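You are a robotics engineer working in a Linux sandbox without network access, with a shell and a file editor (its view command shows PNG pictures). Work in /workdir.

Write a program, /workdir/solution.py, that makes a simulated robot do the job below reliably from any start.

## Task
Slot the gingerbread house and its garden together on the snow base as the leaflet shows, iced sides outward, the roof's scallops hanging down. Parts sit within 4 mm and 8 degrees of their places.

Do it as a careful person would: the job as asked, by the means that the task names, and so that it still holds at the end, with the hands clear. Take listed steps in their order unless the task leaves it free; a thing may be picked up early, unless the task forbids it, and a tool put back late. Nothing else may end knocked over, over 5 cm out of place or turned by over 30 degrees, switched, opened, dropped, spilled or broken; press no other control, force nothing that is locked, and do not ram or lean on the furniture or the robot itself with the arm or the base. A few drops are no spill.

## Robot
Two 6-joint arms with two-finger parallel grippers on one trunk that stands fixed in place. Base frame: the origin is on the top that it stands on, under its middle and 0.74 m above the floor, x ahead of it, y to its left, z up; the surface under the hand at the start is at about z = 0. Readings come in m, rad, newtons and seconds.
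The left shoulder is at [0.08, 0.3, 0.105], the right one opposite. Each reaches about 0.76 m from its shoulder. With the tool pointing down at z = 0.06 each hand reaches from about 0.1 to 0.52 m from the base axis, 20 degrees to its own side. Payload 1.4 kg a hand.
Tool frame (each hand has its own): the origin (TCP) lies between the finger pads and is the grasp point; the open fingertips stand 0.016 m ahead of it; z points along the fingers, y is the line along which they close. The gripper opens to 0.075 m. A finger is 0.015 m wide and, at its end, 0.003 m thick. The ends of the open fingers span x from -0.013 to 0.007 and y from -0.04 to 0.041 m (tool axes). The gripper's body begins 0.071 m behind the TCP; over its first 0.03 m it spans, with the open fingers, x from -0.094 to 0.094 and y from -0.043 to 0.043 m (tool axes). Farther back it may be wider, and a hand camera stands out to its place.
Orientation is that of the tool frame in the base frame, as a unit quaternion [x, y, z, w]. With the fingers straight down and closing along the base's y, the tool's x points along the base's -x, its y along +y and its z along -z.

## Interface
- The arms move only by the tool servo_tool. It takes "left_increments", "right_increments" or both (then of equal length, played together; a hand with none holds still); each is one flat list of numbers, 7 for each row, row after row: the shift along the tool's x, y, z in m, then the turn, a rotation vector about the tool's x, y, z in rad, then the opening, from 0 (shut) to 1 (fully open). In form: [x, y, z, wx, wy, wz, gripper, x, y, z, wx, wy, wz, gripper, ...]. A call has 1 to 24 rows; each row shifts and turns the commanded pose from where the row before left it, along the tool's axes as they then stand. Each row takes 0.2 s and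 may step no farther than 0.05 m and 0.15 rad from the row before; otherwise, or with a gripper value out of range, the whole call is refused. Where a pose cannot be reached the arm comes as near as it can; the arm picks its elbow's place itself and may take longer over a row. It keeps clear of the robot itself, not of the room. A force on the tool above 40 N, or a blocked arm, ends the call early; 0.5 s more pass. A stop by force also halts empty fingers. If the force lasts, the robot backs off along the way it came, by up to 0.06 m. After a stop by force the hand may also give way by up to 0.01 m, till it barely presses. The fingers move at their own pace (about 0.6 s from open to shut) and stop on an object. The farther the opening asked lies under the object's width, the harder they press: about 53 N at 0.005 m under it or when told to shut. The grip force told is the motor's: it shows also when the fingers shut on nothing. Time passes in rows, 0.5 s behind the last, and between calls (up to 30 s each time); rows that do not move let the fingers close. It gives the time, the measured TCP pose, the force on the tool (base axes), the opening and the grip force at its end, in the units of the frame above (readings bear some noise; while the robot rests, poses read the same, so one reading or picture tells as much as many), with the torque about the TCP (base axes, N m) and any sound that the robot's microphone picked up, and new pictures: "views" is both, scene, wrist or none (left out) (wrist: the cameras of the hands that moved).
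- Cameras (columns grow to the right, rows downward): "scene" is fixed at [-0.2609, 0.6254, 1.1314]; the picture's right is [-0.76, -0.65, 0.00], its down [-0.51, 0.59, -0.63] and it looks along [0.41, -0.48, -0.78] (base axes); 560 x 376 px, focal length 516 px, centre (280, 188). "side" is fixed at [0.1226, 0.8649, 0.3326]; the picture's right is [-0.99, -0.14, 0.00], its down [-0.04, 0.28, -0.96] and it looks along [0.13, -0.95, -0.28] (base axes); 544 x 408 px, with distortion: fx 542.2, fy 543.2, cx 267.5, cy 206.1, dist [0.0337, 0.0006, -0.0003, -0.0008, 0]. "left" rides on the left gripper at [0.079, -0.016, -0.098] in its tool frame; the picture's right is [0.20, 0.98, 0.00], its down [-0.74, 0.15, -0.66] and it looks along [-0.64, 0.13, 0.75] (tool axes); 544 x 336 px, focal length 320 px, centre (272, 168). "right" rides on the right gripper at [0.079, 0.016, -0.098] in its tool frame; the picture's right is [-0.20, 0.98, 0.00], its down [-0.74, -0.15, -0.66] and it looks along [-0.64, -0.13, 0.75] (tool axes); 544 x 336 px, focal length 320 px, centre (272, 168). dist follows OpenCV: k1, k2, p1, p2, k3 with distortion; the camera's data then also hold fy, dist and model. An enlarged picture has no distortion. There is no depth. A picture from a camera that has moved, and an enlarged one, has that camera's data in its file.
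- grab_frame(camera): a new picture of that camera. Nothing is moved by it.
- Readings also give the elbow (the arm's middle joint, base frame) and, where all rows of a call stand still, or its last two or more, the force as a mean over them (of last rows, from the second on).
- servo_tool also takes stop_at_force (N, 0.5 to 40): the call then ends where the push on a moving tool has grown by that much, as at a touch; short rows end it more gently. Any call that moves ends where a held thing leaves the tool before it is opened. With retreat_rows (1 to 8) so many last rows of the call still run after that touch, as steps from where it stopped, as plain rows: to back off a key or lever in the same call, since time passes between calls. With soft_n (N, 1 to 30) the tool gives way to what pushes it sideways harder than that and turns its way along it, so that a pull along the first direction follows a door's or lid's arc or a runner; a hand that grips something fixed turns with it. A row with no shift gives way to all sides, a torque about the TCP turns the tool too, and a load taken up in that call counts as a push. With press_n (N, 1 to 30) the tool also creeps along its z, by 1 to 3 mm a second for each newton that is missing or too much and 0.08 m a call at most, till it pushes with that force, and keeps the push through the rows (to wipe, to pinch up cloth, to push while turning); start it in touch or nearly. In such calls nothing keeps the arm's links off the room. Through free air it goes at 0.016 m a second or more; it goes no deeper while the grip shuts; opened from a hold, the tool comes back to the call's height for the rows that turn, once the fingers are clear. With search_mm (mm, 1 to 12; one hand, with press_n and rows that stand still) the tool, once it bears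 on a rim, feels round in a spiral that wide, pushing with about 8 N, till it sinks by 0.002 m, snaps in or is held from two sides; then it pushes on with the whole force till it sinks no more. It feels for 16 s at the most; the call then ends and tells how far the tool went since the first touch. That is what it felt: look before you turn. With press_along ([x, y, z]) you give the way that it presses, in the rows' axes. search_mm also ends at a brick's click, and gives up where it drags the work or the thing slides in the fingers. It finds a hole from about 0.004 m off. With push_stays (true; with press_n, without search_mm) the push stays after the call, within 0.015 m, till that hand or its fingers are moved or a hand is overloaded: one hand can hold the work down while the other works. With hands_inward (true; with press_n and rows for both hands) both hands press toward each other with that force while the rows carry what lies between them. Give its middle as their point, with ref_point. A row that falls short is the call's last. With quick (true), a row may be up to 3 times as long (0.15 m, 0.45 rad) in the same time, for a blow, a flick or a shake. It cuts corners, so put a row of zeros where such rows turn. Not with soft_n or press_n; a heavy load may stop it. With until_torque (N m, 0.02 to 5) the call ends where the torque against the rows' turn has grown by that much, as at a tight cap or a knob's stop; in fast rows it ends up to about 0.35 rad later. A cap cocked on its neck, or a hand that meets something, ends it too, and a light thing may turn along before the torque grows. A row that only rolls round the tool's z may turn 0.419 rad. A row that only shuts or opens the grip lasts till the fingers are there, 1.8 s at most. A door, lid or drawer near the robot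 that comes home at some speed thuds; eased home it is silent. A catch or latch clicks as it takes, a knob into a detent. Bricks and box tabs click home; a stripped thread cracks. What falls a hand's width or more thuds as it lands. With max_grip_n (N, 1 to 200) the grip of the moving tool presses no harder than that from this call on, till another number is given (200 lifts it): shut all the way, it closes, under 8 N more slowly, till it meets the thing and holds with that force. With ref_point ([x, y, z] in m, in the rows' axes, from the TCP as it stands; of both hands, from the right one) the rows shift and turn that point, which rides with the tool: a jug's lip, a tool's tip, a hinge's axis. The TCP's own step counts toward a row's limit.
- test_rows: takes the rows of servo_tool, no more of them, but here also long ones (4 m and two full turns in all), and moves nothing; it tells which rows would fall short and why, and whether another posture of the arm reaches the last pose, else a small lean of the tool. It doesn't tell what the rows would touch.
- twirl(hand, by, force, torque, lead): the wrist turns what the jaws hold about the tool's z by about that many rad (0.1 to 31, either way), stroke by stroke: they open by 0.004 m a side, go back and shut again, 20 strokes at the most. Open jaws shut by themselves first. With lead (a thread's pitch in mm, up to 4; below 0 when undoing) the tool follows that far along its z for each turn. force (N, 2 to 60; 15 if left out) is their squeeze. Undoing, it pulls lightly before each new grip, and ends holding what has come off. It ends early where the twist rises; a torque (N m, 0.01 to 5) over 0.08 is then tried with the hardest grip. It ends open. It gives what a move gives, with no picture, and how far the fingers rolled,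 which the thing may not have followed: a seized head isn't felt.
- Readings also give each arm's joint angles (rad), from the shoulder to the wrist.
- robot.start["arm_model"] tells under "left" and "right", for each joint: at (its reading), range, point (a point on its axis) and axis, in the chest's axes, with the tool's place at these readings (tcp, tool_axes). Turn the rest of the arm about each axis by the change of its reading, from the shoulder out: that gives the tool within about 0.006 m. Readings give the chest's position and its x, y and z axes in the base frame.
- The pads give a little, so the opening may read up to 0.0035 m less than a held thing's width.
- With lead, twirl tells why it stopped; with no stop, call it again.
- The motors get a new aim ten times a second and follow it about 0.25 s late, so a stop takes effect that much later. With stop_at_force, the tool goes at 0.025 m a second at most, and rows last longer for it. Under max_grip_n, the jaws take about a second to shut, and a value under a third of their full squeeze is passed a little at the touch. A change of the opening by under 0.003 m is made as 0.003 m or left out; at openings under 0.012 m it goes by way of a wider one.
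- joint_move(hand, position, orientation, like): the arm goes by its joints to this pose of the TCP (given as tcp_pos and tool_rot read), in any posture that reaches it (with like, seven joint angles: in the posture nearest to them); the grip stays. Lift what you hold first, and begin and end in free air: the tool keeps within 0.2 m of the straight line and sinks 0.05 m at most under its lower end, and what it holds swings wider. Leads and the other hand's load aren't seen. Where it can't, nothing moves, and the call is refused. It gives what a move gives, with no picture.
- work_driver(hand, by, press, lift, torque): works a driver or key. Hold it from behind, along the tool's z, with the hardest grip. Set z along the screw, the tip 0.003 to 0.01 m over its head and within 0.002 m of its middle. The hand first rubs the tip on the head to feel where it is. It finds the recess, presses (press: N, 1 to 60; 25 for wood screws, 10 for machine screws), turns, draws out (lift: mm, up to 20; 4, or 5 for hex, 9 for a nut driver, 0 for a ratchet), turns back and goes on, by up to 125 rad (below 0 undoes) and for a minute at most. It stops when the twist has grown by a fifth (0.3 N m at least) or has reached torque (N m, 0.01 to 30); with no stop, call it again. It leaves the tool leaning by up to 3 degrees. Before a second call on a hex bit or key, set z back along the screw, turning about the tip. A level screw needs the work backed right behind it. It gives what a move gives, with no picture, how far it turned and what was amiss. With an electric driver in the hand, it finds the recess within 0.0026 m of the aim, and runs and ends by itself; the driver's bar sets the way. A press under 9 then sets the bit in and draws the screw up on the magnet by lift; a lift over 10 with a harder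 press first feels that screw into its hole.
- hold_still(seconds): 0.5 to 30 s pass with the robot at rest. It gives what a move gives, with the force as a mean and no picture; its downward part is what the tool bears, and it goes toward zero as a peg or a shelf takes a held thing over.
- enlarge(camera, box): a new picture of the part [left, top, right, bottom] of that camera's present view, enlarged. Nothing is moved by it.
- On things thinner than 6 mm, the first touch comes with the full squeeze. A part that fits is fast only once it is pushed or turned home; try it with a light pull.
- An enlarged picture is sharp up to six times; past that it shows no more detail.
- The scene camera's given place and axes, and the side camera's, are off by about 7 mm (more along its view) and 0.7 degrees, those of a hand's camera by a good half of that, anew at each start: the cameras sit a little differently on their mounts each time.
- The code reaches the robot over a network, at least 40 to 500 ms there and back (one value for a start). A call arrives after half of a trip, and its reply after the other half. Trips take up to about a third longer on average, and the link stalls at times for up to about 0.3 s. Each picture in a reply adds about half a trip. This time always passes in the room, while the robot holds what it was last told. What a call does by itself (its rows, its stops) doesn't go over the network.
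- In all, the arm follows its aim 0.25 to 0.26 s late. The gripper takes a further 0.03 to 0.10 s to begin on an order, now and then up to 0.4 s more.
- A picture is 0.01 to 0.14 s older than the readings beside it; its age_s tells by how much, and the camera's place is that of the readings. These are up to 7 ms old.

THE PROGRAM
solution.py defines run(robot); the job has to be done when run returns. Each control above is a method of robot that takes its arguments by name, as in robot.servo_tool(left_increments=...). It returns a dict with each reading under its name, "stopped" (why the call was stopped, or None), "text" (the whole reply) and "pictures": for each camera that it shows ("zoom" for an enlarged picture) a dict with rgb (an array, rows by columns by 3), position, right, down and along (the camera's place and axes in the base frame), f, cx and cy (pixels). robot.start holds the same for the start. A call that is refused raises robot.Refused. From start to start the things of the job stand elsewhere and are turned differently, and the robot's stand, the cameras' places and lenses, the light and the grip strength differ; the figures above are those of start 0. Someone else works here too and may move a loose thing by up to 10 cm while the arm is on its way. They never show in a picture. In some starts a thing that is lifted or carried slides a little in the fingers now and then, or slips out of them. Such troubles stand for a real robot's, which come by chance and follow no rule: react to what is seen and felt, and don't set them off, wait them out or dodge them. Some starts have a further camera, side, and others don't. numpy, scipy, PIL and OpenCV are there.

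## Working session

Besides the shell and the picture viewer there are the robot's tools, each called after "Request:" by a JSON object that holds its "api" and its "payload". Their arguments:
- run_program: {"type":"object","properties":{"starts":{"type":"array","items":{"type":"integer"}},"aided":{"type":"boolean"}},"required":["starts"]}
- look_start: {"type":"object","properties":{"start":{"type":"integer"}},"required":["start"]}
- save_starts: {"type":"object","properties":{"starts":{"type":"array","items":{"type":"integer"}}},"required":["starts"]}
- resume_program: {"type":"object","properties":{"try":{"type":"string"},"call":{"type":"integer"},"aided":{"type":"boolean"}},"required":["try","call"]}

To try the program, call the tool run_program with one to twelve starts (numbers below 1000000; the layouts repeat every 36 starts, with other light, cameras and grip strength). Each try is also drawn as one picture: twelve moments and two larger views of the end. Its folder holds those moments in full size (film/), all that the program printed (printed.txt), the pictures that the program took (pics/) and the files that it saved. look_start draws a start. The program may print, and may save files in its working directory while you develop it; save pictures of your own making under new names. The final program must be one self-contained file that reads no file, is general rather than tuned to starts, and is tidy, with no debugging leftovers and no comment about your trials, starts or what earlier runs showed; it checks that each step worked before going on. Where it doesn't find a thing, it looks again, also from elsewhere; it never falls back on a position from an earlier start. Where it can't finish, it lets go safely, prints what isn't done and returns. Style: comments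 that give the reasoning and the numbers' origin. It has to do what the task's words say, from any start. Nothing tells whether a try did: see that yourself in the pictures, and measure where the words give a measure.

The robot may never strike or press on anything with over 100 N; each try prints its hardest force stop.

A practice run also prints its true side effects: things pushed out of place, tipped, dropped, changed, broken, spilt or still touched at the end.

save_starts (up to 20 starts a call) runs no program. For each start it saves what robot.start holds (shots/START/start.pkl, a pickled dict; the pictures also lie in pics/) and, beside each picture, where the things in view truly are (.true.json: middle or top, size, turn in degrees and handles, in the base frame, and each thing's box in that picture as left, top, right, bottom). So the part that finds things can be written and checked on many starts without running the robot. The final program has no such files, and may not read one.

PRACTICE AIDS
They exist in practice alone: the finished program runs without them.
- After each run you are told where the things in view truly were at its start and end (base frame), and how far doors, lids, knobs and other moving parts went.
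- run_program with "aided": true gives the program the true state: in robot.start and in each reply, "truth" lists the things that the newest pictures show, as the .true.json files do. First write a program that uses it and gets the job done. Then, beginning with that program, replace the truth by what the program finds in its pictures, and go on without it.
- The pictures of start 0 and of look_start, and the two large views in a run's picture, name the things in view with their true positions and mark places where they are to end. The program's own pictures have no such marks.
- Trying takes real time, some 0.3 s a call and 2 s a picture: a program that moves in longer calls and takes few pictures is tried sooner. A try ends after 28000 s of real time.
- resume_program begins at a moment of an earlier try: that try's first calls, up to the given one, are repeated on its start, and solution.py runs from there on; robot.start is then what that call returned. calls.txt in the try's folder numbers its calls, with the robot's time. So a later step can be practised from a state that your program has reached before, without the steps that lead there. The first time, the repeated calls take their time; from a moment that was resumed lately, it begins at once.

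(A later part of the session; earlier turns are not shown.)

```bash
cd /workdir/dev; cat arm.py
```

```text
from model import *
#--
# ---------------------------------------------------------------------------------------------------------------
# The robot's body, as balls (x, y, z, radius in mm) that were sized from its outline in pictures.
# ---------------------------------------------------------------------------------------------------------------
LINK_BALLS = np.array([(0, 0, 0, -60, 55), (0, 10, 0, 0, 55)] + [(1, 0, 0, z, 45) for z in (50, 105, 160, 215)]
                      + [(2, 0, 0, 0, 58), (2, 45, 0, 50, 52)] + [(2, x, 0, 60, 42) for x in (100, 150, 200)]
                      + [(3, 0, 0, 0, 48), (3, 35, 0, -30, 45), (3, 68, 0, -74, 44), (4, 0, 0, 0, 44)])


def gripper_balls(hand, opening):
    """The gripper in the tool's frame. The fingers are points on their skin, no farther apart than a part is thick."""
    balls = [(x, y, -83, 25) for x in (-78, -45, -12) for y in (-23, 0, 23)] + [(-44, 0, -135, 36), (-82, 0, -106, 19)]
    balls += [(89, -18 * SIDE[hand], -107, 25)] + [(x, -0.2 * x * SIDE[hand], x / 5 - 130, 14) for x in (0, 20, 40, 60)]
    for z in (16, 11, 5, -2, -10, -19, -29, -40, -52, -64):
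        x0, x1, y0, y1 = (np.interp(z, FINGER[:, 0], FINGER[:, k]) for k in range(1, 5))
        for x in np.linspace(x0, x1, int((x1 - x0) / 13) + 2):
            for y in (y0, np.interp(x, (x0, x1), (0.6 * y1, y1))):
                balls += [(x, side * (y + opening * 500), z, 0) for side in (1, -1)]
    return np.array(balls, float) / 1000


def gripper_shape(opening):
    """What the gripper hides in a picture."""
    shape = Shape().box(-97, 10, -50, 50, -100, -64, 'unknown').box(-75, -13, -31, 31, -165, -100, 'unknown')
    for side, finger_shape in FINGERS.items():
        for quad in finger_shape.quads:
            shape.face(quad * 1000 + (0, side * opening * 500, 0), 'unknown')
    return shape.done()


LINK_SHAPES = {1: Shape().box(-35, 35, -38, 38, -40, 290, 'unknown').done(),
               2: Shape().box(-40, 250, -35, 35, 0, 95, 'unknown').done(),
               3: Shape().box(-38, 90, -38, 38, -105, 38, 'unknown').done(),
               6: Shape().box(82, 108, -30, 30, -130, -104, 'unknown').box(-15, 85, -18, 18, -135, -115, 'unknown').done()}


class Stopped(Exception):
    """A move or a step did not go as planned."""


class NoWay(Stopped):
    """A move was not begun, since there is no room for it."""


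class Arm:
    """Moves one arm by its joints and knows where its tool truly is.

    The readings miss the true pose by several degrees. Offsets of the joints, their flex under the arm's weight, their
    play, and offsets of the base and the tool explain that to about 0.4 mm; every picture refines these numbers."""

    # A joint comes to rest this far (rad) short of its command, give or take 0.003.
    FRICTION = np.array([7.5, 20, 14, 13, 11, 11]) / 1000
    PLAY = 0.003
    # Rows: joint offset (rad), flex (rad per N m), play (rad), base, tool, and the tool's rest in this posture (m, rad).
    GUESS = np.array([[0] * 6, [0, 0.7, 0, 6, 15, 0], [-3, -0.6, -0.4, -0.6, -1, -0.7], [0] * 6, [0] * 6, [0] * 6]) / 1000
    DOUBT = np.array([[20, 25, 25, 50, 50, 35], [0, 1, 1, 5, 12, 0], [1, 0.5, 0.5, 0.5, 0.8, 0.8],
                      [12, 12, 5, 15, 15, 15], [1, 1, 1, 6, 6, 6], [0.5, 0.5, 0.5, 2.5, 2.5, 2.5]]) / 1000
    SCATTER = np.diag([0.0003] * 3 + [0.0013] * 3) ** 2
    # Link, mass (kg) and its place: rough figures, since flex is learnt per N m of them.
    MASSES = ((1, 1.3, (0, 0, 0.132)), (2, 1.0, (0.12, 0, 0.05)), (3, 0.85, (0, 0, -0.06)), (5, 0.75, (-0.005, 0, -0.07)))

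    def __init__(self, robot, hand):
        self.robot, self.hand, self.stand = robot, hand, np.eye(4)
        self.errors, self.covariance = self.GUESS.copy(), np.diag(self.DOUBT.ravel() ** 2)
        self.eye, self.lens = camera_mount(hand), robot.start['pictures'][hand]
        self.heading, self.play = np.zeros(6), np.zeros(6)
        self.grip, self.q, self.partner = 1.0, None, None
        self.held = self.seat = None  # the part in the hand, and its pose in the tool's frame
        self.read(robot.start)
        self.command, self.order, self.run_up = self.measured, self.q, np.array([0, 0, 0, 12, 24, 17]) / 1000
        self.body = Thing(hand, gripper_shape(self.opening), self.tool(), rough=True)

    def read(self, reply):
        """The joint angles are told in steps of 0.1 degrees; the places of tool and elbow (0.1 mm) refine them."""
        hand = self.hand
        q = np.delete(reply[hand + '_joint angles'], 2)
        self.measured = pose(Rot.from_quat(reply[hand + '_tool_rot']).as_matrix(), reply[hand + '_tcp_pos'])
        frames = links(hand, q)
        axes, origins = joint_axes(hand, frames), frames[:, :3, 3]
        J = np.vstack([np.cross(axes, origins[6] - origins[:6]).T * 8, axes.T,
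                       np.cross(axes, origins[2] - origins[:6]).T * (8, 8, 0, 0, 0, 0), np.eye(6)])
        miss = np.r_[(self.measured[:3, 3] - origins[6]) * 8, twist(self.measured @ inv(frames[6]))[3:],
                     (reply[hand + '_elbow'] - origins[2]) * 8, np.zeros(6)]
        q = q + np.linalg.lstsq(J, miss, rcond=None)[0]
        if self.q is not None:
            self.play = np.clip(self.play + (q - self.q) / self.PLAY, -1, 1)
        self.q, self.opening, self.force = q, reply[hand + '_opening'], np.array(reply[hand + '_wrist_force'])
        self.squeeze = reply[hand + '_finger_force']

    def weight_torques(self, q):
        frames = links(self.hand, q)
        axes, torques = joint_axes(self.hand, frames), np.zeros(6)
        for link, mass, place in self.MASSES:
            lever = move(frames[link], place) - frames[:link + 1, :3, 3]
            torques[:link + 1] += 9.81 * mass * (axes[:link + 1, 1] * lever[:, 0] - axes[:link + 1, 0] * lever[:, 1])
        return torques

    def frames(self, q):
        """The true frames of joints and tool in the kit's frame, good enough for planning."""
        offset, flex, play, base, tool, local = self.errors
        frames = self.stand @ screw(base) @ links(self.hand, q + offset + flex * self.weight_torques(self.q))
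        frames[..., 6, :, :] = frames[..., 6, :, :] @ screw(tool + local)
        return frames

    def tool(self, errors=None):
        """The tool's true pose now."""
        offset, flex, play, base, tool, local = self.errors if errors is None else errors
        true = self.q + offset + flex * self.weight_torques(self.q) + play * self.play
        return self.stand @ screw(base) @ links(self.hand, true)[6] @ screw(tool + local)

    def joints(self, T):
        """The readings at which the tool is truly at T, leaving the play aside."""
        offset, flex, play, base, tool, local = self.errors
        q = inverse_kinematics(self.hand, inv(self.stand @ screw(base)) @ T @ inv(screw(tool + local))) - offset
        return q - flex * self.weight_torques(q if q.ndim == 1 and np.isfinite(q).all() else self.q)

    def withdrawn(self, T, distance):
        """The tool drawn straight back from T. Where the wrist would near its stop, the tool leans outward as it goes."""
        T = T @ shift(np.multiply.outer(distance, (0, 0, -1)))
        q = self.joints(T)
        lean = 0.75 * np.clip(np.nan_to_num(q[..., 3], nan=np.pi) - HIGH[3] + 0.2, 0, 0.4)
        azimuth = turn(2, -SIDE[self.hand] * q[..., 0])
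        return about(T[..., :3, 3], azimuth @ turn(1, -lean) @ inv(azimuth)) @ T

    def doubt(self):
        """The covariance of the tool's pose, and how that pose depends on the errors."""
        back = inv(self.tool())
        H = np.array([twist(back @ self.tool(self.errors + step.reshape(6, 6))) for step in np.eye(36) * 1e-5]).T / 1e-5
        return H @ self.covariance @ H.T + self.SCATTER, H

    def learn(self, T, covariance):
        """Takes in the tool's pose as a fit found it, which began from tool() and doubt()."""
        before, H = self.doubt()
        gain = self.covariance @ H.T @ np.linalg.inv(before)
        self.errors = self.errors + (gain @ twist(inv(self.tool()) @ T)).reshape(6, 6)
        self.covariance = self.covariance - gain @ (before - covariance) @ gain.T

    def forget(self):
        """What was left over in the last posture tells nothing of the next; the rest may have drifted a little."""
        self.errors[5] = self.covariance[30:] = self.covariance[:, 30:] = 0
        self.covariance += np.diag((self.DOUBT * np.c_[[0.004] * 5 + [1]]).ravel() ** 2)

    def balls(self, q, opening, sway=0.0):
        """Middles and radii of the balls that make up the arm at these joint angles, with room for the hand to `sway` (rad)."""
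        frames, gripper = self.frames(q), gripper_balls(self.hand, opening)
        gripper[:, 3] -= sway * np.minimum(gripper[:, 2], 0)
        frame = frames[..., LINK_BALLS[:, 0], :, :]
        arm = (frame[..., :3, :3] @ LINK_BALLS[:, 1:4, None])[..., 0] / 1000 + frame[..., :3, 3]
        return np.concatenate([arm, move(frames[..., 6, :, :], gripper[:, :3])], -2), np.r_[LINK_BALLS[:, 4] / 1000, gripper[:, 3]]

    def load(self):
        """Points on what the hand holds, in the tool's frame."""
        return move(self.seat, SKINS[self.held.name]) if self.held else None

    def send(self, commands):
        """Plays commanded joint angles, one a row. The robot rounds increments to 4 places, so that is done here too."""
        if np.isnan(commands).any():
            raise NoWay('out of reach')
        rows = []
        for q in commands:
            target = links(self.hand, np.clip(q, LOW + 0.01, HIGH - 0.01))[6]
            step = twist(inv(self.command) @ target)
            for T in between(self.command, target, int(max(np.linalg.norm(step[:3]) / 0.048, np.linalg.norm(step[3:]) / 0.145)) + 1):
                row = twist(inv(self.command) @ T).round(4)
                self.command = self.command @ screw(row)
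                rows.append([*row, self.grip])
        self.order = np.array(commands[-1])
        return self.play_rows(rows)

    def play_rows(self, rows):
        for k in range(0, len(rows), 24):
            reply = self.robot.servo_tool(**{self.hand + '_increments': np.ravel(rows[k:k + 24]).tolist()})
            self.read(reply)
            self.partner.read(reply)
            if reply['stopped'] or 'out of reach' in reply['text']:
                self.command, self.order = self.measured, self.q
                raise Stopped(reply['stopped'] or 'out of reach')
        return reply

    def follow(self, path):
        """Leads the joints along a path, each command ahead of its joint by the friction."""
        commands, last = [], self.q
        if np.abs(path[-1] - last).max() > 0.25:
            self.forget()
        for q in path:
            self.heading = np.where(np.abs(q - last) > 0.0003, np.sign(q - last), self.heading)
            self.play = np.clip(self.play + (q - last) / self.PLAY, -1, 1)
            commands.append(q + self.FRICTION * self.heading)
            last = q
        self.q = last
        return self.send(commands)

    def slide(self, T, step=0.004):
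        """Moves the tool on a straight line, by about `step` a row."""
        way = twist(inv(self.tool()) @ T)
        count = int(max(np.linalg.norm(way[:3]), 0.15 * np.linalg.norm(way[3:])) / step) + 1
        return self.trace(between(self.tool(), T, count))

    def trace(self, poses):
        path = np.array([self.joints(T) for T in poses])
        if slack(path).min() < 0:
            raise NoWay('out of reach')
        way = np.diff(np.vstack([self.q + self.errors[2] * self.play, path]), axis=0)
        play, steps = self.play, []
        for q, step in zip(path, way):
            play = np.where(np.abs(step) > 0.0015, np.sign(step), play)
            steps.append(q - self.errors[2] * play)
        return self.follow(steps)

    def settle(self, T, point, within=0.001, tries=6):
        """Nudges the joints till `point` (in the tool's frame) and the tool's axes are where T puts them.
        A joint that is right is left slack; one that sticks gets a little more each time."""
        extra = np.zeros(6)
        for k in range(tries + 1):
            miss = twist(inv(self.tool() @ shift(point)) @ T @ shift(point))
            error = self.joints(T) - self.q - self.errors[2] * self.play
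            if k == tries or (np.linalg.norm(miss[:3]) < within and np.linalg.norm(miss[3:]) < 8 * within):
                return miss
            way = np.sign(error) * (np.abs(error) > 0.0012)
            before = self.q
            self.send([self.q + (error - self.errors[2] * (way - self.play) + way * (self.FRICTION - 0.001 + extra)) * np.abs(way)])
            extra = np.where((way * (self.q - before) < 0.6 * np.abs(error)) & (way != 0), extra + 0.002, 0)

    def wrist_plan(self, T, points):
        """For `points` (in the tool's frame) to come where T puts them: the turns of the shoulder and the three wrist
        joints, how far each of those moves the points sideways, and the sideways miss if only the shoulder turns."""
        frames, now = self.frames(self.q), move(self.tool(), points)
        J = np.cross(joint_axes(self.hand, frames)[:, None], now - frames[:6, None, :3, 3])[[1, 3, 4, 5]]
        miss = move(T, points) - now
        A, b = (np.concatenate([x[..., :2].reshape(*x.shape[:-2], -1), 5 * x[..., 2].mean(-1)[..., None]], -1) for x in (J, miss))
        turns = np.linalg.solve(A @ A.T + 1e-4 * np.eye(4), A @ b)
        left = (miss - J[0] * miss[:, 2].mean() / J[0, :, 2].mean())[:, :2]
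        return turns, np.abs(turns) * np.linalg.norm(J[..., :2], axis=2).max(1), np.linalg.norm(left, axis=1).max()

    def align(self, T, points, within, tries=10):
        """Aims the points at their places below. A joint can't take a small step, as it jumps once it breaks free.
        So the wrist joints that are off are drawn back and run up to their mark anew, while all others keep still."""
        for _ in range(tries):
            turns, effects, miss = self.wrist_plan(T, points)
            if miss < within:
                return
            joints = 3 + np.nonzero(effects[1:] >= min(0.6 * within, effects[1:].max()))[0]
            marks = (self.q + self.errors[2] * (self.play - 1))[joints] + turns[joints - 2]
            rows = np.tile(self.order, (5, 1))
            rows[:, joints] = marks + np.outer((0, 0, 1, 1, 0), self.run_up[joints]) - np.outer((1, 1, 0, 0, 0), 0.032)
            self.send(rows)
            self.play[joints] = 1
            self.run_up[joints] = np.clip(self.run_up[joints] + 0.4 * (marks - self.q[joints]), 0.005, 0.03)

    def dip(self, depth, point):
        """Lowers a point of the tool (raises it, for a depth below 0) by the shoulder alone, which leaves the aim as it is."""
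        frames = self.frames(self.q)
        lever = -np.cross(joint_axes(self.hand, frames)[1], move(frames[6], point) - frames[1, :3, 3])[2]
        rows = np.tile(self.order, (6, 1))
        rows[:, 1] = self.q[1] + (0.021 if depth > 0 else -0.027) + depth / lever * np.linspace(-0.25, 1, 6)
        self.send(rows)

    def relax(self):
        return self.send([self.q])

    def open_to(self, width):
        self.grip = min(1.0, width / 0.075)
        return self.send([self.q] * 3)

    def pinch(self, width, squeeze):
        """Closes to about `squeeze` under a thing's width and returns the force. The full grip would break gingerbread,
        and so may the first touch under max_grip_n. The fingers act as a spring of 5 N a mm. They go by whole mm from
        where they are (by 2 mm at the narrow end), and squeeze hard if they stall short of what is asked.
        So a second row eases the order, too little to move them."""
        start, wanted = self.opening * 1000, (width - squeeze) * 1000
        if wanted < 12:
            aim = 2 * start + 2 * round(wanted / 2 - start)
            asked = (aim + 0.5, min(aim + 1.35, width * 1000 + 0.3))
        else:
            aim = start + round(wanted - start)
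            asked = (aim + 0.1, aim + 1.4)
        self.grip = asked[1] / 75
        # A row that stands still would wait for the fingers.
        self.play_rows([[0, 0, step, 0, 0, 0, mm / 75] for step, mm in zip((0.0002, -0.0002), asked)])
        return self.squeeze
```

```bash
cd /workdir/dev; cat cell.py
```

```text
from plan import *
from contextlib import contextmanager, suppress
#--
# ---------------------------------------------------------------------------------------------------------------
# The work cell: where everything is, how that is seen, and how the arms get about.
# Spreads are in m along x, y, z and in rad about them.
# ---------------------------------------------------------------------------------------------------------------
FIXED_CAMERA_DOUBT = [0.006, 0.006, 0.012, 0.01, 0.01, 0.01]  # the data sheet's 7 mm and 0.7 degrees
HAND_CAMERA_DOUBT = [0.003, 0.003, 0.007, 0.005, 0.005, 0.005]
STANDING = [0.001, 0.002, 0.0003, 0.005, 0.03, 0.012]  # the play of a part in a rack
LYING = [0.003, 0.003, 0.0005, 0.01, 0.01, 0.1]  # a loose part on the ground
PARKED = np.array([(swing, -0.45, elbow, 1.1, np.pi / 2, 0) for swing in (0, -0.3, -0.6) for elbow in (1.95, 1.45)])
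OUTLOOKS = np.array([(x, y, 0.03) for x in (0.22, 0.33, 0.45) for y in (-0.37, -0.2, 0.025, 0.22, 0.39)])
# A loose part that hasn't been found yet may lie anywhere in this layer.
BLANKET = Thing('blanket', Shape().box(50, 600, -520, 560, 0, 35, 'unknown').done())


class Cell:
    def __init__(self, robot):
        self.robot = robot
        self.arms = {hand: Arm(robot, hand) for hand in SIDE}
        self.arms['left'].partner, self.arms['right'].partner = self.arms['right'], self.arms['left']
        self.kit = [Thing(kind, SHAPES[kind]) for kind in ('base', 'board')]
        self.parts = [Thing(kind, SHAPES[kind], T) for kind, T in RACKED]
        self.stand, self.room = Thing('stand', POLE, rough=True), Thing('room', ROOM)
        self.snapshots = []

    def scenery(self):
        """All that a camera may see, with the arms and what they hold where they are now."""
        things = self.kit + self.parts + [self.stand]
        for arm in self.arms.values():
            arm.body.T, arm.body.shape = arm.tool(), gripper_shape(arm.opening)
            frames = arm.frames(arm.q)
            things += [arm.body] + [Thing('link', shape, frames[k], rough=True) for k, shape in LINK_SHAPES.items()]
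            if arm.held:
                arm.held.T = arm.body.T @ arm.seat
        return things

    def hiders(self):
        """A copy of the robot as it stands now, for what it hides in a picture."""
        return [Thing(thing.name, thing.shape, thing.T, rough=True) for thing in self.scenery() if thing.rough]

    def fixtures(self, spared):
        """All that stands still, but for one part."""
        return self.kit + [part for part in self.parts if part is not spared] + [self.stand, self.room]

    def obstacles(self, arm):
        self.scenery()
        other = arm.partner
        return self.fixtures(arm.held) + [Thing('arm', Balls(*other.balls(other.q, other.opening)))]

    def locate(self, pictures):
        """Finds the robot's place in the kit's frame with the fixed cameras: the model's colours are tried at a grid
        of places and turns, and the best of them are refined by their edges."""
        pictures = {name: pictures[name] for name in ('scene', 'side') if name in pictures}
        x, y, yaw = (a.ravel() for a in np.meshgrid(*[np.arange(-0.2, 0.201, 0.0125)] * 2, np.radians(np.arange(-20, 21, 4))))
        middle = np.array([0.35, 0.025, 0])
        places = shift(middle + np.c_[x, y, 0 * x]) @ turn(2, yaw) @ shift(-middle)
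        view = View(pictures['scene'], Thing('camera', None, camera_pose(pictures['scene'])))
        caster = Caster(view, self.kit + self.parts)
        pixels = np.stack(np.meshgrid(*(np.arange(-20.0, n + 20, 3) for n in view.size)), -1).reshape(-1, 2)
        faces, depth = caster.cast(pixels)
        chosen = np.random.default_rng(0).permutation(np.nonzero(faces >= 0)[0])[:600]
        points = view.T[:3, 3] + view.rays(pixels[chosen]) * depth[chosen, None]
        model = Probes.emphasise(caster.colours[faces[chosen]])
        model -= model.mean(0)
        scores = []
        for chunk in np.array_split(places, 12):
            seen = Probes.emphasise(view.sample(view.project(move(chunk, points))[0], 2.0))
            seen -= seen.mean(1, keepdims=True)
            scores.append((seen * model).sum((1, 2)) / np.sqrt((seen ** 2).sum((1, 2)) + 1))
        scores, results = np.concatenate(scores), []
        for _ in range(4):
            best = scores.argmax()
            scores[np.hypot(x - x[best], y - y[best]) < 0.03] = -np.inf
            self.stand_at(inv(places[best]))
            cameras = {name: Thing(name, None, self.stand.T @ camera_pose(picture)) for name, picture in pictures.items()}
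            ties = [Tie(self.stand, None, self.stand.T, [0.012, 0.012, 0.0005, 0.0005, 0.0005, 0.035], self.stand.T @ shift(middle))]
            ties += [Tie(cameras[name], self.stand, camera_pose(picture), FIXED_CAMERA_DOUBT) for name, picture in pictures.items()]
            things = self.scenery()
            fit = Fit([(View(picture, cameras[name]), things) for name, picture in pictures.items()], ties).run()
            results.append((fit.support(), self.stand.T))
            if results[-1][0] > 0.5:
                break
        support, T = max(results, key=lambda result: result[0])
        self.stand_at(T)
        return support

    def stand_at(self, T):
        self.stand.T = T
        for arm in self.arms.values():
            arm.stand = T

    def picture(self, hand, points=None):
        """A hand camera's picture, enlarged to hold just these points, but to no less than the model's 0.33 mm a pixel."""
        arm = self.arms[hand]
        whole = View(arm.lens, arm.body, arm.eye)
        if points is not None:
            px, depth = whole.project(points)
            size = whole.size * min(1, max(*((np.ptp(px, axis=0) + 24) / whole.size), 0.00033 * whole.f / depth.mean()))
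            corner = np.clip((px.min(0) + px.max(0) - size) / 2, 0, whole.size - size)
            if size[0] < 0.85 * whole.size[0]:
                box = [int(v) for v in (*corner, *(corner + size))]
                return View(self.robot.enlarge(camera=hand, box=box)['pictures']['zoom'], arm.body, arm.eye)
        return View(self.robot.grab_frame(camera=hand)['pictures'][hand], arm.body, arm.eye)

    def fit(self, views, focus=None, ties=(), touching=None):
        """Fits the tools and the things with ties to the views, and tells how well the part in `focus` shows. An arm
        that is `touching` something bends, so nothing is learnt about it then."""
        things = self.scenery()
        scenes = [(view, things) for view in views]
        arms = [arm for arm in self.arms.values() if any(view.mount is arm.body for view in views)]
        ties = [*ties, *(Tie(arm.body, None, arm.body.T, arm.doubt()[0] + (arm is touching) * 16 * arm.SCATTER) for arm in arms)]
        fit, share = fit_part(scenes, focus, ties) if focus else (Fit(scenes, ties).run(), 0)
        for arm in arms:
            if arm is not touching and any(view.mount is arm.body and fit.support(view=view) > SEEN for view in views):
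                arm.learn(arm.body.T, fit.spread(arm.body))
            if arm.held and share > 0.4:
                arm.seat = inv(arm.body.T) @ arm.held.T
        if focus and share < 0.35 and not focus.base:
            focus.thing.T = focus.T
        return share

    @staticmethod
    def resting(part):
        """The tie of a part that waits to be taken."""
        if part.name not in SWEETS and part.T[2, 2] > 0.95:
            return Tie(part, None, part.T, STANDING)
        # Nothing in a picture tells how a round thing is turned, so that is not left to chance.
        spread = LYING[:5] + [0.002] if part.name == 'gumdrop' and part.T[2, 2] > 0.95 else LYING
        return Tie(part, None, part.T, spread, inv(part.T) @ shift(move(part.T, part.shape.middle)))

    def find_eye(self, arm, pictures):
        """Finds how the hand camera sits on its mount from the outline of the open fingers."""
        camera = Thing('camera', None, camera_mount(arm.hand))
        fingers = [Thing('finger', shape, shift(0, side * arm.opening / 2, 0)) for side, shape in FINGERS.items()]
        Fit([(View(picture, camera), fingers) for picture in pictures], [Tie(camera, None, camera.T, HAND_CAMERA_DOUBT)]).run()
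        arm.eye = camera.T

    def travel(self, arm, goal, margin=0.012):
        """Takes the arm to these joint angles on a free way. It slows at corners, which it would cut otherwise."""
        way = route(arm, goal, self.obstacles(arm), arm.load(), margin) if slack(goal) > 0 else None
        if way is None:
            raise NoWay('no free way')
        path = []
        for a, b in zip(way, way[1:]):
            share = np.linspace(0, np.pi, int(span(a, b) / 0.02) + 4)[1:]
            path.append(a + np.outer((1 - np.cos(share)) / 2, b - a))
        arm.follow(np.vstack(path))

    def needs(self, arm, poses):
        """The room that an arm is going to take at these poses of its tool."""
        return [Thing('arm', Balls(*arm.balls(q, arm.opening))) for q in map(arm.joints, poses) if slack(q) > 0]

    def park(self, arm, blockers=()):
        """Draws the arm in, and swings it out or up where the other arm needs the room. Its fingers open, out of the view."""
        gap = clearance(arm, PARKED, 0.075, self.obstacles(arm) + list(blockers), most=0.05)
        home = PARKED[gap.round(3).argmax()]
        if span(arm.q, home) > 0.03:
            self.travel(arm, home, 0.02)
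        if arm.grip < 1:
            arm.open_to(0.075)

    def vantages(self, arm, points, facings, blockers=(), distance=(0.2, 0.6)):
        """Joint angles from which the hand camera sees the points, the best first. `facings`: good sides to see them from."""
        count, target = 20000, points.mean(0)
        facings = facings / np.linalg.norm(facings, axis=1)[:, None]
        toward = RANDOM.standard_normal((count, 3)) * 0.6 + RANDOM.choice(facings, count)
        toward /= np.linalg.norm(toward, axis=1)[:, None]
        far = RANDOM.uniform(*distance, count)
        right = np.cross(toward, RANDOM.standard_normal((count, 3)))
        right /= np.linalg.norm(right, axis=1)[:, None]
        cameras = shift(target + toward * far[:, None])
        cameras[:, :3, :3] = np.stack([right, np.cross(right, toward), -toward], -1)
        # The fingers fill the picture's lower half, so the target goes into the upper one.
        q = arm.joints(cameras @ turn(1, RANDOM.uniform(-0.15, 0.15, count)) @ turn(0, -0.18) @ inv(arm.eye))
        # Gingerbread shows well against the table, and badly against the brown walls beyond it.
        behind = target - toward * target[2] / np.maximum(toward[:, 2:], 0.01)
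        dim = (np.abs(behind[:, :2] - (0.335, 0.02)) > (0.365, 0.5)).any(1)
        cost = 3 * (1 - (toward @ facings.T).max(1)) + 3 * far + 0.7 * span(q, arm.q) + dim
        order = np.argsort(cost)
        order = order[((slack(q) > 0.12) & (toward[:, 2] > 0.1))[order]][:400]
        things = self.obstacles(arm) + list(blockers)
        order = order[clearance(arm, q[order], arm.opening, things + [BLANKET], most=0.03) > 0.025]
        # Rays end a little short of the points, which lie on things.
        rays = cameras[order, None, :3, 3] - points
        length = np.linalg.norm(rays, axis=2, keepdims=True)
        steps = np.r_[0.012:0.1:0.004, 0.1:0.3:0.012][:, None]
        along = points[:, None] + (rays / length)[:, :, None] * np.minimum(steps, length[..., None] - 0.02)
        hidden = (gaps(along, np.zeros(1), things, most=0.003) < 0.002).mean(1) if len(order) else 0
        return q[order[np.argsort(cost[order] + 4 * hidden)]]

    def watch(self, arm, *args, **options):
        """Takes the hand camera to a vantage, if there is one that it can get to."""
        q = self.vantages(arm, *args, **options)
        for _ in range(3):
            if len(q):
                with suppress(NoWay):
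                    self.travel(arm, q[0], 0.02)
                    return arm.relax()
                q = q[span(q, q[0]) > 0.25]

    def wake(self):
        """Finds the kit, lifts the hands clear and learns how their cameras sit."""
        if self.locate(self.robot.start['pictures']) < 0.4:
            raise Stopped('the kit is not in sight')
        for hand, arm in self.arms.items():
            pictures = [self.robot.start['pictures'][hand]]
            raised = inverse_kinematics(hand, shift(0, 0, 0.028) @ arm.measured)
            # The wrist can't point straight down much higher than this, so the hand tips outward as it rises on.
            tipped = inverse_kinematics(hand, shift(-0.02, 0, 0.1) @ about(arm.measured[:3, 3], turn(1, -0.45)) @ arm.measured)
            for q in (raised, tipped):
                arm.follow(np.linspace(arm.q, q, 8)[1:])
                pictures.append(self.robot.grab_frame(camera=hand)['pictures'][hand])
            self.find_eye(arm, pictures)
            self.fit([View(pictures[-1], arm.body, arm.eye)])

    def survey(self):
        """Each hand looks over its own side and the snow base from several sides, which also teaches its arm's errors."""
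        for arm in self.arms.values():
            s = SIDE[arm.hand]
            for y, facing in ((0.25 * s, (-0.6, 0, 1)), (0.2 * s, (0, 0.7 * s, 1)), (HOUSE_Y / 1000, (0, s, 0.9)),
                              (HOUSE_Y / 1000, (-0.7, 0.3 * s, 1)), (0.25 * s, (0.2, -0.4 * s, 1))):
                self.snapshot(arm, move(shift(0.35, y, 0.03), [(-0.05, 0, 0), (0.05, 0, 0)]), [facing], (0.27, 0.4))
            self.park(arm)

    def snapshot(self, arm, points, facings, distance):
        """Takes a picture from a vantage and keeps it, with the robot as it stands in it."""
        self.watch(arm, points, np.array(facings), distance=distance)
        view = self.picture(arm.hand)
        self.fit([view])
        robot = self.hiders()
        self.snapshots.append((view.fix(), robot))
        return view

    def onlooker(self, point):
        """The arm on this point's side, with the other one out of its way."""
        arm = self.arms['left' if point[1] > HOUSE_Y / 1000 else 'right']
        self.park(arm.partner)
        return arm

    def study(self, kind, T):
        """Takes two close snapshots of where a part should be, the second across the first."""
        points = move(T, SKINS[kind][::len(SKINS[kind]) // 8 + 1])
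        arm = self.onlooker(points.mean(0))
        around = [(np.cos(a), np.sin(a), 1) for a in np.arange(8) * np.pi / 4]
        x, y, _ = self.snapshot(arm, points, around, (0.2, 0.35)).T[:3, 3] - points.mean(0)
        self.snapshot(arm, points, [(y, -x, np.hypot(x, y)), (-y, x, np.hypot(x, y))], (0.2, 0.35))

    def glances(self, part, snapshots):
        """Snapshots, beside what would be in them without this part."""
        others = [self.room] + self.kit + [other for other in self.parts if other is not part]
        return [Glance(view, others + robot) for view, robot in snapshots]

    def likeness(self, part, snapshots):
        """How far the colours bear out that the part is where it is thought to be: from -1 (gone) to 1."""
        return vote(self.glances(part, snapshots), part.shape.spots(80), part.T)

    def polish(self, focus, snapshots):
        """Fits a part's edges in snapshots, and tells how well it shows."""
        part = focus.thing
        things = self.kit + [other for other in self.parts if other is not part] + [part]
        share = fit_part([(view, things + robot) for view, robot in snapshots], focus)[1]
        if share < 0.35:
            part.T = focus.T
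        return share

    def spot(self, part, likely, allowed):
        """The pose that the snapshots' colours favour most for a part, and its vote. Besides the `likely` poses it is
        tried all over the table, standing and lying, and then ever closer to the three best spots.
        `allowed` tells for points of the table whether the part's middle may be there."""
        glances, shape = self.glances(part, self.snapshots), part.shape
        attitudes = turn(1, np.array([0, 0.5, -0.5]) * np.pi) @ shift(-shape.middle)

        def tried(draws, attitude, count):
            spots = shape.spots(count)
            poses = grounded(shift(draws * (1, 1, 0)) @ turn(2, draws[:, 2]) @ attitudes[attitude], spots[0])
            return poses, vote(glances, spots, poses) - ~allowed(draws[:, :2])
        points = GRID[::3, ::3].reshape(-1, 2)
        scores = tried(np.c_[points, RANDOM.uniform(-np.pi, np.pi, len(points))], RANDOM.integers(0, 3, len(points)), 30)[1]
        found = list(zip(vote(glances, shape.spots(80), likely) + 0.05 - ~allowed(move(likely, shape.middle)[:, :2]), likely))
        for _ in range(3):
            best, attitude = np.r_[points[scores.argmax()], 0], RANDOM.integers(0, 3, 3000)
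            scores[np.linalg.norm(points - best[:2], axis=1) < 0.03] = -2
            reach = np.array([0.4 * np.ptp(shape.corners)] * 2 + [np.pi])
            for narrowing in (1, 0.25, 0.08):
                draws = best + narrowing * reach * RANDOM.uniform(-1, 1, (len(attitude), 3))
                poses, votes = tried(draws, attitude, 80)
                best, attitude = draws[votes.argmax()], np.full(400, attitude[votes.argmax()])
            found.append((votes.max(), poses[votes.argmax()]))
        return max(found, key=lambda entry: entry[0])

    def find(self, part, likely):
        """Looks for a part from more and more outlooks, the nearest first. Whatever has its colours is studied closely,
        and is believed only if it has its edges too: the board's rim or a shadow may get a good vote."""
        last = part.T
        outlooks = sorted(OUTLOOKS, key=lambda point: np.linalg.norm(point - last[:3, 3]))
        ruled_out = np.zeros((0, 2))
        if not self.snapshots:
            self.study(part.name, last)
        while outlooks and len(ruled_out) < 6:
            score, T = self.spot(part, likely, lambda points: (cdist(points, ruled_out) > 0.015).all(1))
            if score > 0.25:
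                middle = move(T, part.shape.middle)[None, :2]
                self.study(part.name, T)
                score, part.T = self.spot(part, likely, lambda points: cdist(points, middle)[:, 0] < 0.03)
                if score > 0.15 and self.polish(self.resting(part), self.snapshots[-2:]) > SEEN:
                    return True
                part.T, ruled_out = last, np.vstack([ruled_out, middle])
            else:
                point = outlooks.pop(0)
                self.snapshot(self.onlooker(point), point[None], [(0, 0, 1)], (0.25, 0.4))
        return False
```

```bash
cd /workdir/dev; sed -n 1,250p job.py
```

```text
from cell import *
#--
# ---------------------------------------------------------------------------------------------------------------
# The job: the leaflet's places, and how a part is taken, carried, slotted in and checked.
# ---------------------------------------------------------------------------------------------------------------
# The points of each kind of part (mm) that have to find their way into a slot, or over a peg.
TIPS = {kind: np.array([(0, -u, 0), (0, u, 0)]) / 1000
        for kind, u in dict(wall=70, roof=52, door=45, window=45, tree=14, man=14, fence=30, chimney=12, stick=0, gumdrop=0).items()}
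TIPS['ridge'] = np.array([(-0.052, 0, 0), (0.052, 0, 0)])
SUNK = dict(stick=15, ridge=0, gumdrop=0, chimney=0)  # how deep (mm) a part sits in its rack; the plates by 9 mm
GRASPS = {kind: Grasps(kind) for kind in SKINS}
REGRIP = 1.5  # the cost of one more pick and place, on the scale of grasp_costs
CLEARINGS = [(245, -340), (310, -340), (280, -200), (420, 390)]  # bare spots on the mat (mm)
SEATED = [0.002, 0.002, 0.002, 0.03, 0.08, 0.03]  # the spread of a part that has just been let go
NUDGED = [0.0008, 0.0008, 0.0003, 0.005, 0.015, 0.01]  # and how far it may have been pushed since it was inspected


class Lost(Exception):
    """A part (the argument) is not where it was thought to be."""


class Place:
    """Where a part is to go. `entry`: the height above it (mm) at which the part has to find its slot.
    `anchors`: points in the part's frame (mm) and the places of the parts that take them. `over`: places that it shuts in."""

    def __init__(self, name, kind, T, entry, anchors=(), over=()):
        self.name, self.kind, self.T, self.anchors = name, kind, T, anchors
        self.entry, self.rise = entry / 1000, entry / 1000 + 0.014
        # From this height on the part is let go. In a plain slot it falls home by itself, where a push might snap it.
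        self.near = 0.0055 if entry and not anchors else 0.004
        self.carriers = list(dict.fromkeys(place for _, place in anchors))
        self.needs = self.carriers + list(over)
        self.part = self.seen = None

    def ties(self):
        return [Tie(place.part, None, place.seen, NUDGED) for place in self.carriers]

    def goal(self):
        """The place, shifted and turned about the upright to where the parts that carry it truly stand."""
        if not self.anchors or not all(place.part for place in self.carriers):
            return self.T
        drawn = move(self.T, np.array([point for point, place in self.anchors]) / 1000)
        true = np.array([move(place.part.T @ inv(place.T), p) for p, (_, place) in zip(drawn, self.anchors)])
        a, b = ((p - p.mean(0)) @ (1, 1j, 0) for p in (drawn, true))
        return shift(true.mean(0)) @ turn(2, np.angle(np.vdot(a, b))) @ shift(-drawn.mean(0)) @ self.T

    def holds(self, part, T=None):
        """Whether the part sits at its goal (or at T) as closely as the task asks: tips and middle within 4 mm, not tilted."""
        T, points = self.goal() if T is None else T, np.vstack([TIPS[self.kind], part.shape.middle])
        miss = np.linalg.norm(move(part.T @ GRASPS[self.kind].symmetries, points) - move(T, points), axis=2)
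        return miss.max(1).min() < 0.004 and part.T[:3, 2] @ T[:3, 2] > np.cos(np.radians(7))


def leaflet():
    """The places, in the leaflet's order."""
    walls = [Place(f'{name} wall', 'wall', at(HOUSE_X, HOUSE_Y + 45 * s, SLOT_Z, -90 * s), 10) for name, s in SIDE.items()]
    gables = [Place(f'{kind} gable', kind, at(HOUSE_X + 52 * s, HOUSE_Y, SNOW_Z, 90 + 90 * s), 60,
                    [((0, -45 * s, 35), walls[0]), ((0, 45 * s, 35), walls[1])]) for kind, s in (('window', 1), ('door', -1))]
    slope = shift(-LUG / 1000, 0, (SLOPE - LUG) / 1000) @ turn(1, np.pi / 4) @ shift(-0.0035, 0, 0)
    roofs = [Place(f'{name} roof', 'roof', at(HOUSE_X, HOUSE_Y, SNOW_Z, -90 * s) @ slope, 0,
                   [((0, 52 * s, 0), gables[0]), ((0, -52 * s, 0), gables[1])]) for name, s in SIDE.items()]
    top = SNOW_Z + SHOULDER
    ridge = Place('ridge', 'ridge', at(HOUSE_X, HOUSE_Y, top), 11.7, [((52, 0, 10), gables[0]), ((-52, 0, 10), gables[1])], roofs)
    sweets = [Place(name, name.split()[-1], at(HOUSE_X + x, HOUSE_Y, top + 8), 6, [((d, 0, 0), ridge) for d in (-9, 9)])
              for name, x in (('back gumdrop', 31), ('front gumdrop', -31), ('chimney', 0))]
    garden = [Place(name, name.split()[-1], at(x, HOUSE_Y + y, SLOT_Z), 10)
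              for name, x, y in (('left stick', 302, 26), ('right stick', 302, -26), ('tree', 288, 72), ('man', 288, -72),
                                 ('left fence', 238, 60), ('right fence', 238, -60))]
    return walls + gables + roofs + [ridge] + sweets + garden


class Leg:
    """One pick and place. The part is held by its grasp c; `symmetry` tells which way round at either end."""

    def __init__(self, arm, part, origin, place, c, symmetry):
        grasps = GRASPS[part.name]
        self.arm, self.part, self.origin, self.place = arm, part, origin, place
        self.grasp, self.end = grasps.poses[symmetry[0], c], place.goal() @ grasps.poses[symmetry[1], c]
        self.width, self.opening, self.back = grasps.width[c], grasps.opening[c], grasps.back[c]


class Builder(Cell):
    def __init__(self, robot):
        super().__init__(robot)
        self.places = leaflet()
        self.lost = [self.unseen(kind) for kind in SWEETS]

    @staticmethod
    def unseen(kind):
        """A part that is yet to be found. The search for it begins in front of the right arm."""
        return Thing(kind, SHAPES[kind], at(330, -300, 0))

    def seek(self, part):
        """Finds a part anew. Its last place counts as taken till the search is over."""
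        likely = [part.T] + [place.T for place in (*self.places, *self.rests(part)) if place.kind == part.name]
        found = self.find(part, np.array(likely))
        self.parts = [other for other in self.parts if other is not part] + [part] * found

    def rests(self, part):
        """Free places where a part can be stood down to be gripped anew."""
        kind = part.name
        if kind in SWEETS:
            poses = [at(x, y, MAT_Z, yaw) for x, y in CLEARINGS for yaw in (0, 45)]
            if kind == 'chimney' and part.T[2, 2] < 0.5:  # one that lies may have to be turned round first
                poses += [at(x, y, MAT_Z + 10, yaw) @ turn(1, np.pi / 2) @ shift(0, 0, -0.018)
                          for x, y in CLEARINGS[:3] for yaw in range(0, 360, 90)]
        elif kind == 'ridge':  # across two of the long racks
            poses = [at(x, y, 21, yaw) for x, y in ((275, 230), (427, 230), (437, -190)) for yaw in (-25, 0, 25)]
        elif kind == 'stick':
            poses = [T for name, T in RACKED if name == kind]
        else:
            half = min(part.shape.high[1] * 1000, 75)
            poses = [at(x, y, RACK_Z, yaw) for x, y, length, slot in RACKS if slot > half for yaw in (0, 180)]
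        others = [other for other in self.parts if other is not part]
        return [Place('rest', kind, T, SUNK.get(kind, 9)) for T in poses if gaps(move(T, SKINS[kind]), np.zeros(1), others) > 0.002]

    def plan(self, part, place, rests, daring):
        """The cost of the best way to get a part to its place by way of any rests, and that way's first leg.
        `daring` adds chance to the costs, so that other grasps get their turn when one has failed."""
        grasps, arms, things = GRASPS[part.name], list(self.arms.values()), self.fixtures(part)
        entry = place.entry * 1000 if self.is_near(part, place) else SUNK.get(part.name, 9)
        stops = [Place('origin', part.name, part.T, entry), place, *rests]
        costs = np.array([[grasp_costs(arm, stop.goal() @ grasps.poses, grasps.back, grasps.opening, stop, things)
                           for arm in arms] for stop in stops])
        legs = costs.min(2)[:, None] + costs.min(2) + grasps.cost + RANDOM.uniform(0, daring, grasps.cost.shape) + REGRIP
        total, following = dijkstra(legs.min((2, 3)), indices=1, return_predecessors=True)
        if np.isinf(total[0]):
            return np.inf, None
        stop = following[0]
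        a, c = np.unravel_index(legs[0, stop].argmin(), legs.shape[2:])
        return total[0], Leg(arms[a], part, stops[0], stops[stop], c, costs[[0, stop], a, :, c].argmin(1))

    @staticmethod
    def is_near(part, place):
        return np.linalg.norm((part.T - place.T)[:3, 3] * (1, 1, 0.3)) < 0.025

    def spares(self, place):
        """The parts that could fill a place. One that sits badly in it comes before all others."""
        parts = [part for part in self.parts if part.name == place.kind and all(part is not other.part for other in self.places)]
        return [part for part in parts if self.is_near(part, place)] or parts

    def next_leg(self, place, daring):
        """The next pick and place toward filling this place, or None if there is no part or no way."""
        while self.lost:
            self.seek(self.lost[0])
            del self.lost[0]
        if not self.spares(place):
            self.snapshots = []
            self.seek(self.unseen(place.kind))
        ways = [self.plan(part, place, [], daring) for part in self.spares(place)]
        # A regrip is thought about only if the straight way costs more than the regrip alone would.
        if all(cost > 2 * REGRIP + 1 for cost, leg in ways):
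            ways = [self.plan(part, place, self.rests(part), daring) for part in self.spares(place)]
        return min(ways, key=lambda way: way[0])[1] if ways else None

    def aim(self, leg):
        """The tool's pose for the grasp. There is known to be room for it only near where it was planned."""
        T = leg.part.T @ leg.grasp
        off = twist(inv(leg.origin.T @ leg.grasp) @ T)
        if np.linalg.norm(off[:3]) + 0.06 * np.linalg.norm(off[3:]) > 0.009:
            raise Stopped('the part has moved')
        return T

    def approach(self, leg):
        """Brings the open hand in front of the part, and makes sure that the part is still there."""
        arm, part = leg.arm, leg.part
        ends = [part.T @ leg.grasp, leg.end]
        self.park(arm.partner, self.needs(arm, ends + [arm.withdrawn(T, leg.back) for T in ends]))
        arm.open_to(leg.opening)
        self.travel(arm, arm.joints(arm.withdrawn(ends[0], leg.back)))
        view = self.picture(arm.hand)
        # A plate that is seen edge-on shows little of itself, so only a vote against it counts.
        least = 0.1 if part.name in SWEETS else -0.05
        if self.fit([view], self.resting(part)) < SEEN and self.likeness(part, [(view, self.hiders())]) < least:
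            raise Lost(part)
        arm.settle(arm.withdrawn(self.aim(leg), leg.back), np.zeros(3), 0.002, 3)

    def take(self, leg):
        """Closes the fingers round the part with 3 to 7 N: gingerbread may snap from about 9 N on."""
        arm, part = leg.arm, leg.part
        arm.slide(self.aim(leg))
        if np.linalg.norm((arm.tool() - self.aim(leg))[:3, 3]) > 0.007:
            raise Stopped('the hand is held up')
        self.fit([self.picture(arm.hand)], self.resting(part))
        arm.settle(self.aim(leg), np.zeros(3), 0.0012)
        # Squeezes are in mm. A pinch varies by some tenths, so the same one gets a few tries before a harder one.
        # A gumdrop tapers, so it is felt for in steps. It and the stick are light, and need less force.
        if part.name in ('gumdrop', 'stick'):
            squeezes, least = (1, 1.5, 2, 2, 2.5, 3), 1.8
        elif leg.width < 0.0075:
            squeezes, least = (0.5, 0.5, 0.5, 0.5, 0.8, 0.8), 3.5
        else:
            squeezes, least = (0.7, 0.7, 1.1, 1.1, 1.1, 1.4), 2.8
        for squeeze in squeezes:
            if arm.pinch(leg.width, squeeze / 1000) > least:
                break
            arm.open_to(leg.opening)
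        else:
            raise Lost(part)
        # The pads centre the part and turn it flat between them.
        off = twist(inv(arm.tool()) @ part.T @ leg.grasp) * (1, 0, 1, 0, 1, 0)
        arm.held, arm.seat = part, screw(off) @ inv(leg.grasp)

    @contextmanager
    def holding(self, leg):
        """Grips a part. Whatever happens then, the hand ends open and drawn back."""
        arm, self.snapshots = leg.arm, []
        self.approach(leg)
        try:
            self.take(leg)
            yield
        finally:
            self.scenery()
            arm.held = None
            arm.open_to(leg.opening)
            with suppress(NoWay):
                arm.slide(arm.withdrawn(arm.tool(), leg.back))

    def lift(self, leg):
        """Draws the held part out of its slot. One that leans there comes out along its own height."""
        arm, part = leg.arm, leg.part
        up = part.T[:3, 2] if part.T[2, 2] > 0.97 else np.array([0, 0, 1])
        clear = shift(leg.origin.rise * up) @ arm.tool()
        for _ in range(3):
            with suppress(Stopped):
                return arm.slide(clear)
            if arm.squeeze < 1:
                break
        arm.held = None
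        raise Lost(part)

    def pictures(self, arm, points):
        """The working hand's view, and the other's: whole, to tell where it is, and enlarged."""
        views = [self.picture(arm.hand), self.picture(arm.partner.hand, points)]
        return views + [self.picture(arm.partner.hand)] if views[1].f > 1.1 * arm.partner.lens['f'] else views

    def look(self, arm, place, slip=0.001, touching=False):
        """Sees how the held part sits in the fingers, where it may slide by about `slip` and swivel, and how it stands to
        its place. That takes both hands' cameras, as one alone can't tell a slide along its line of sight."""
        self.scenery()
        part = arm.held
        views = self.pictures(arm, np.vstack([move(T, SKINS[part.name]) for T in (part.T, place.goal())]))
        focus = Tie(part, arm.body, arm.seat, [slip, 0.0003, slip, 0.004, 20 * slip, 0.004], inv(arm.seat))
        share = self.fit(views, focus, place.ties(), arm if touching else None)
        if share < SEEN and arm.squeeze < 1:
            raise Lost(part)
        return share

    def bring(self, leg, place, again):
        """Carries the held part over its place and brings the other hand's camera to watch from the side.
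```

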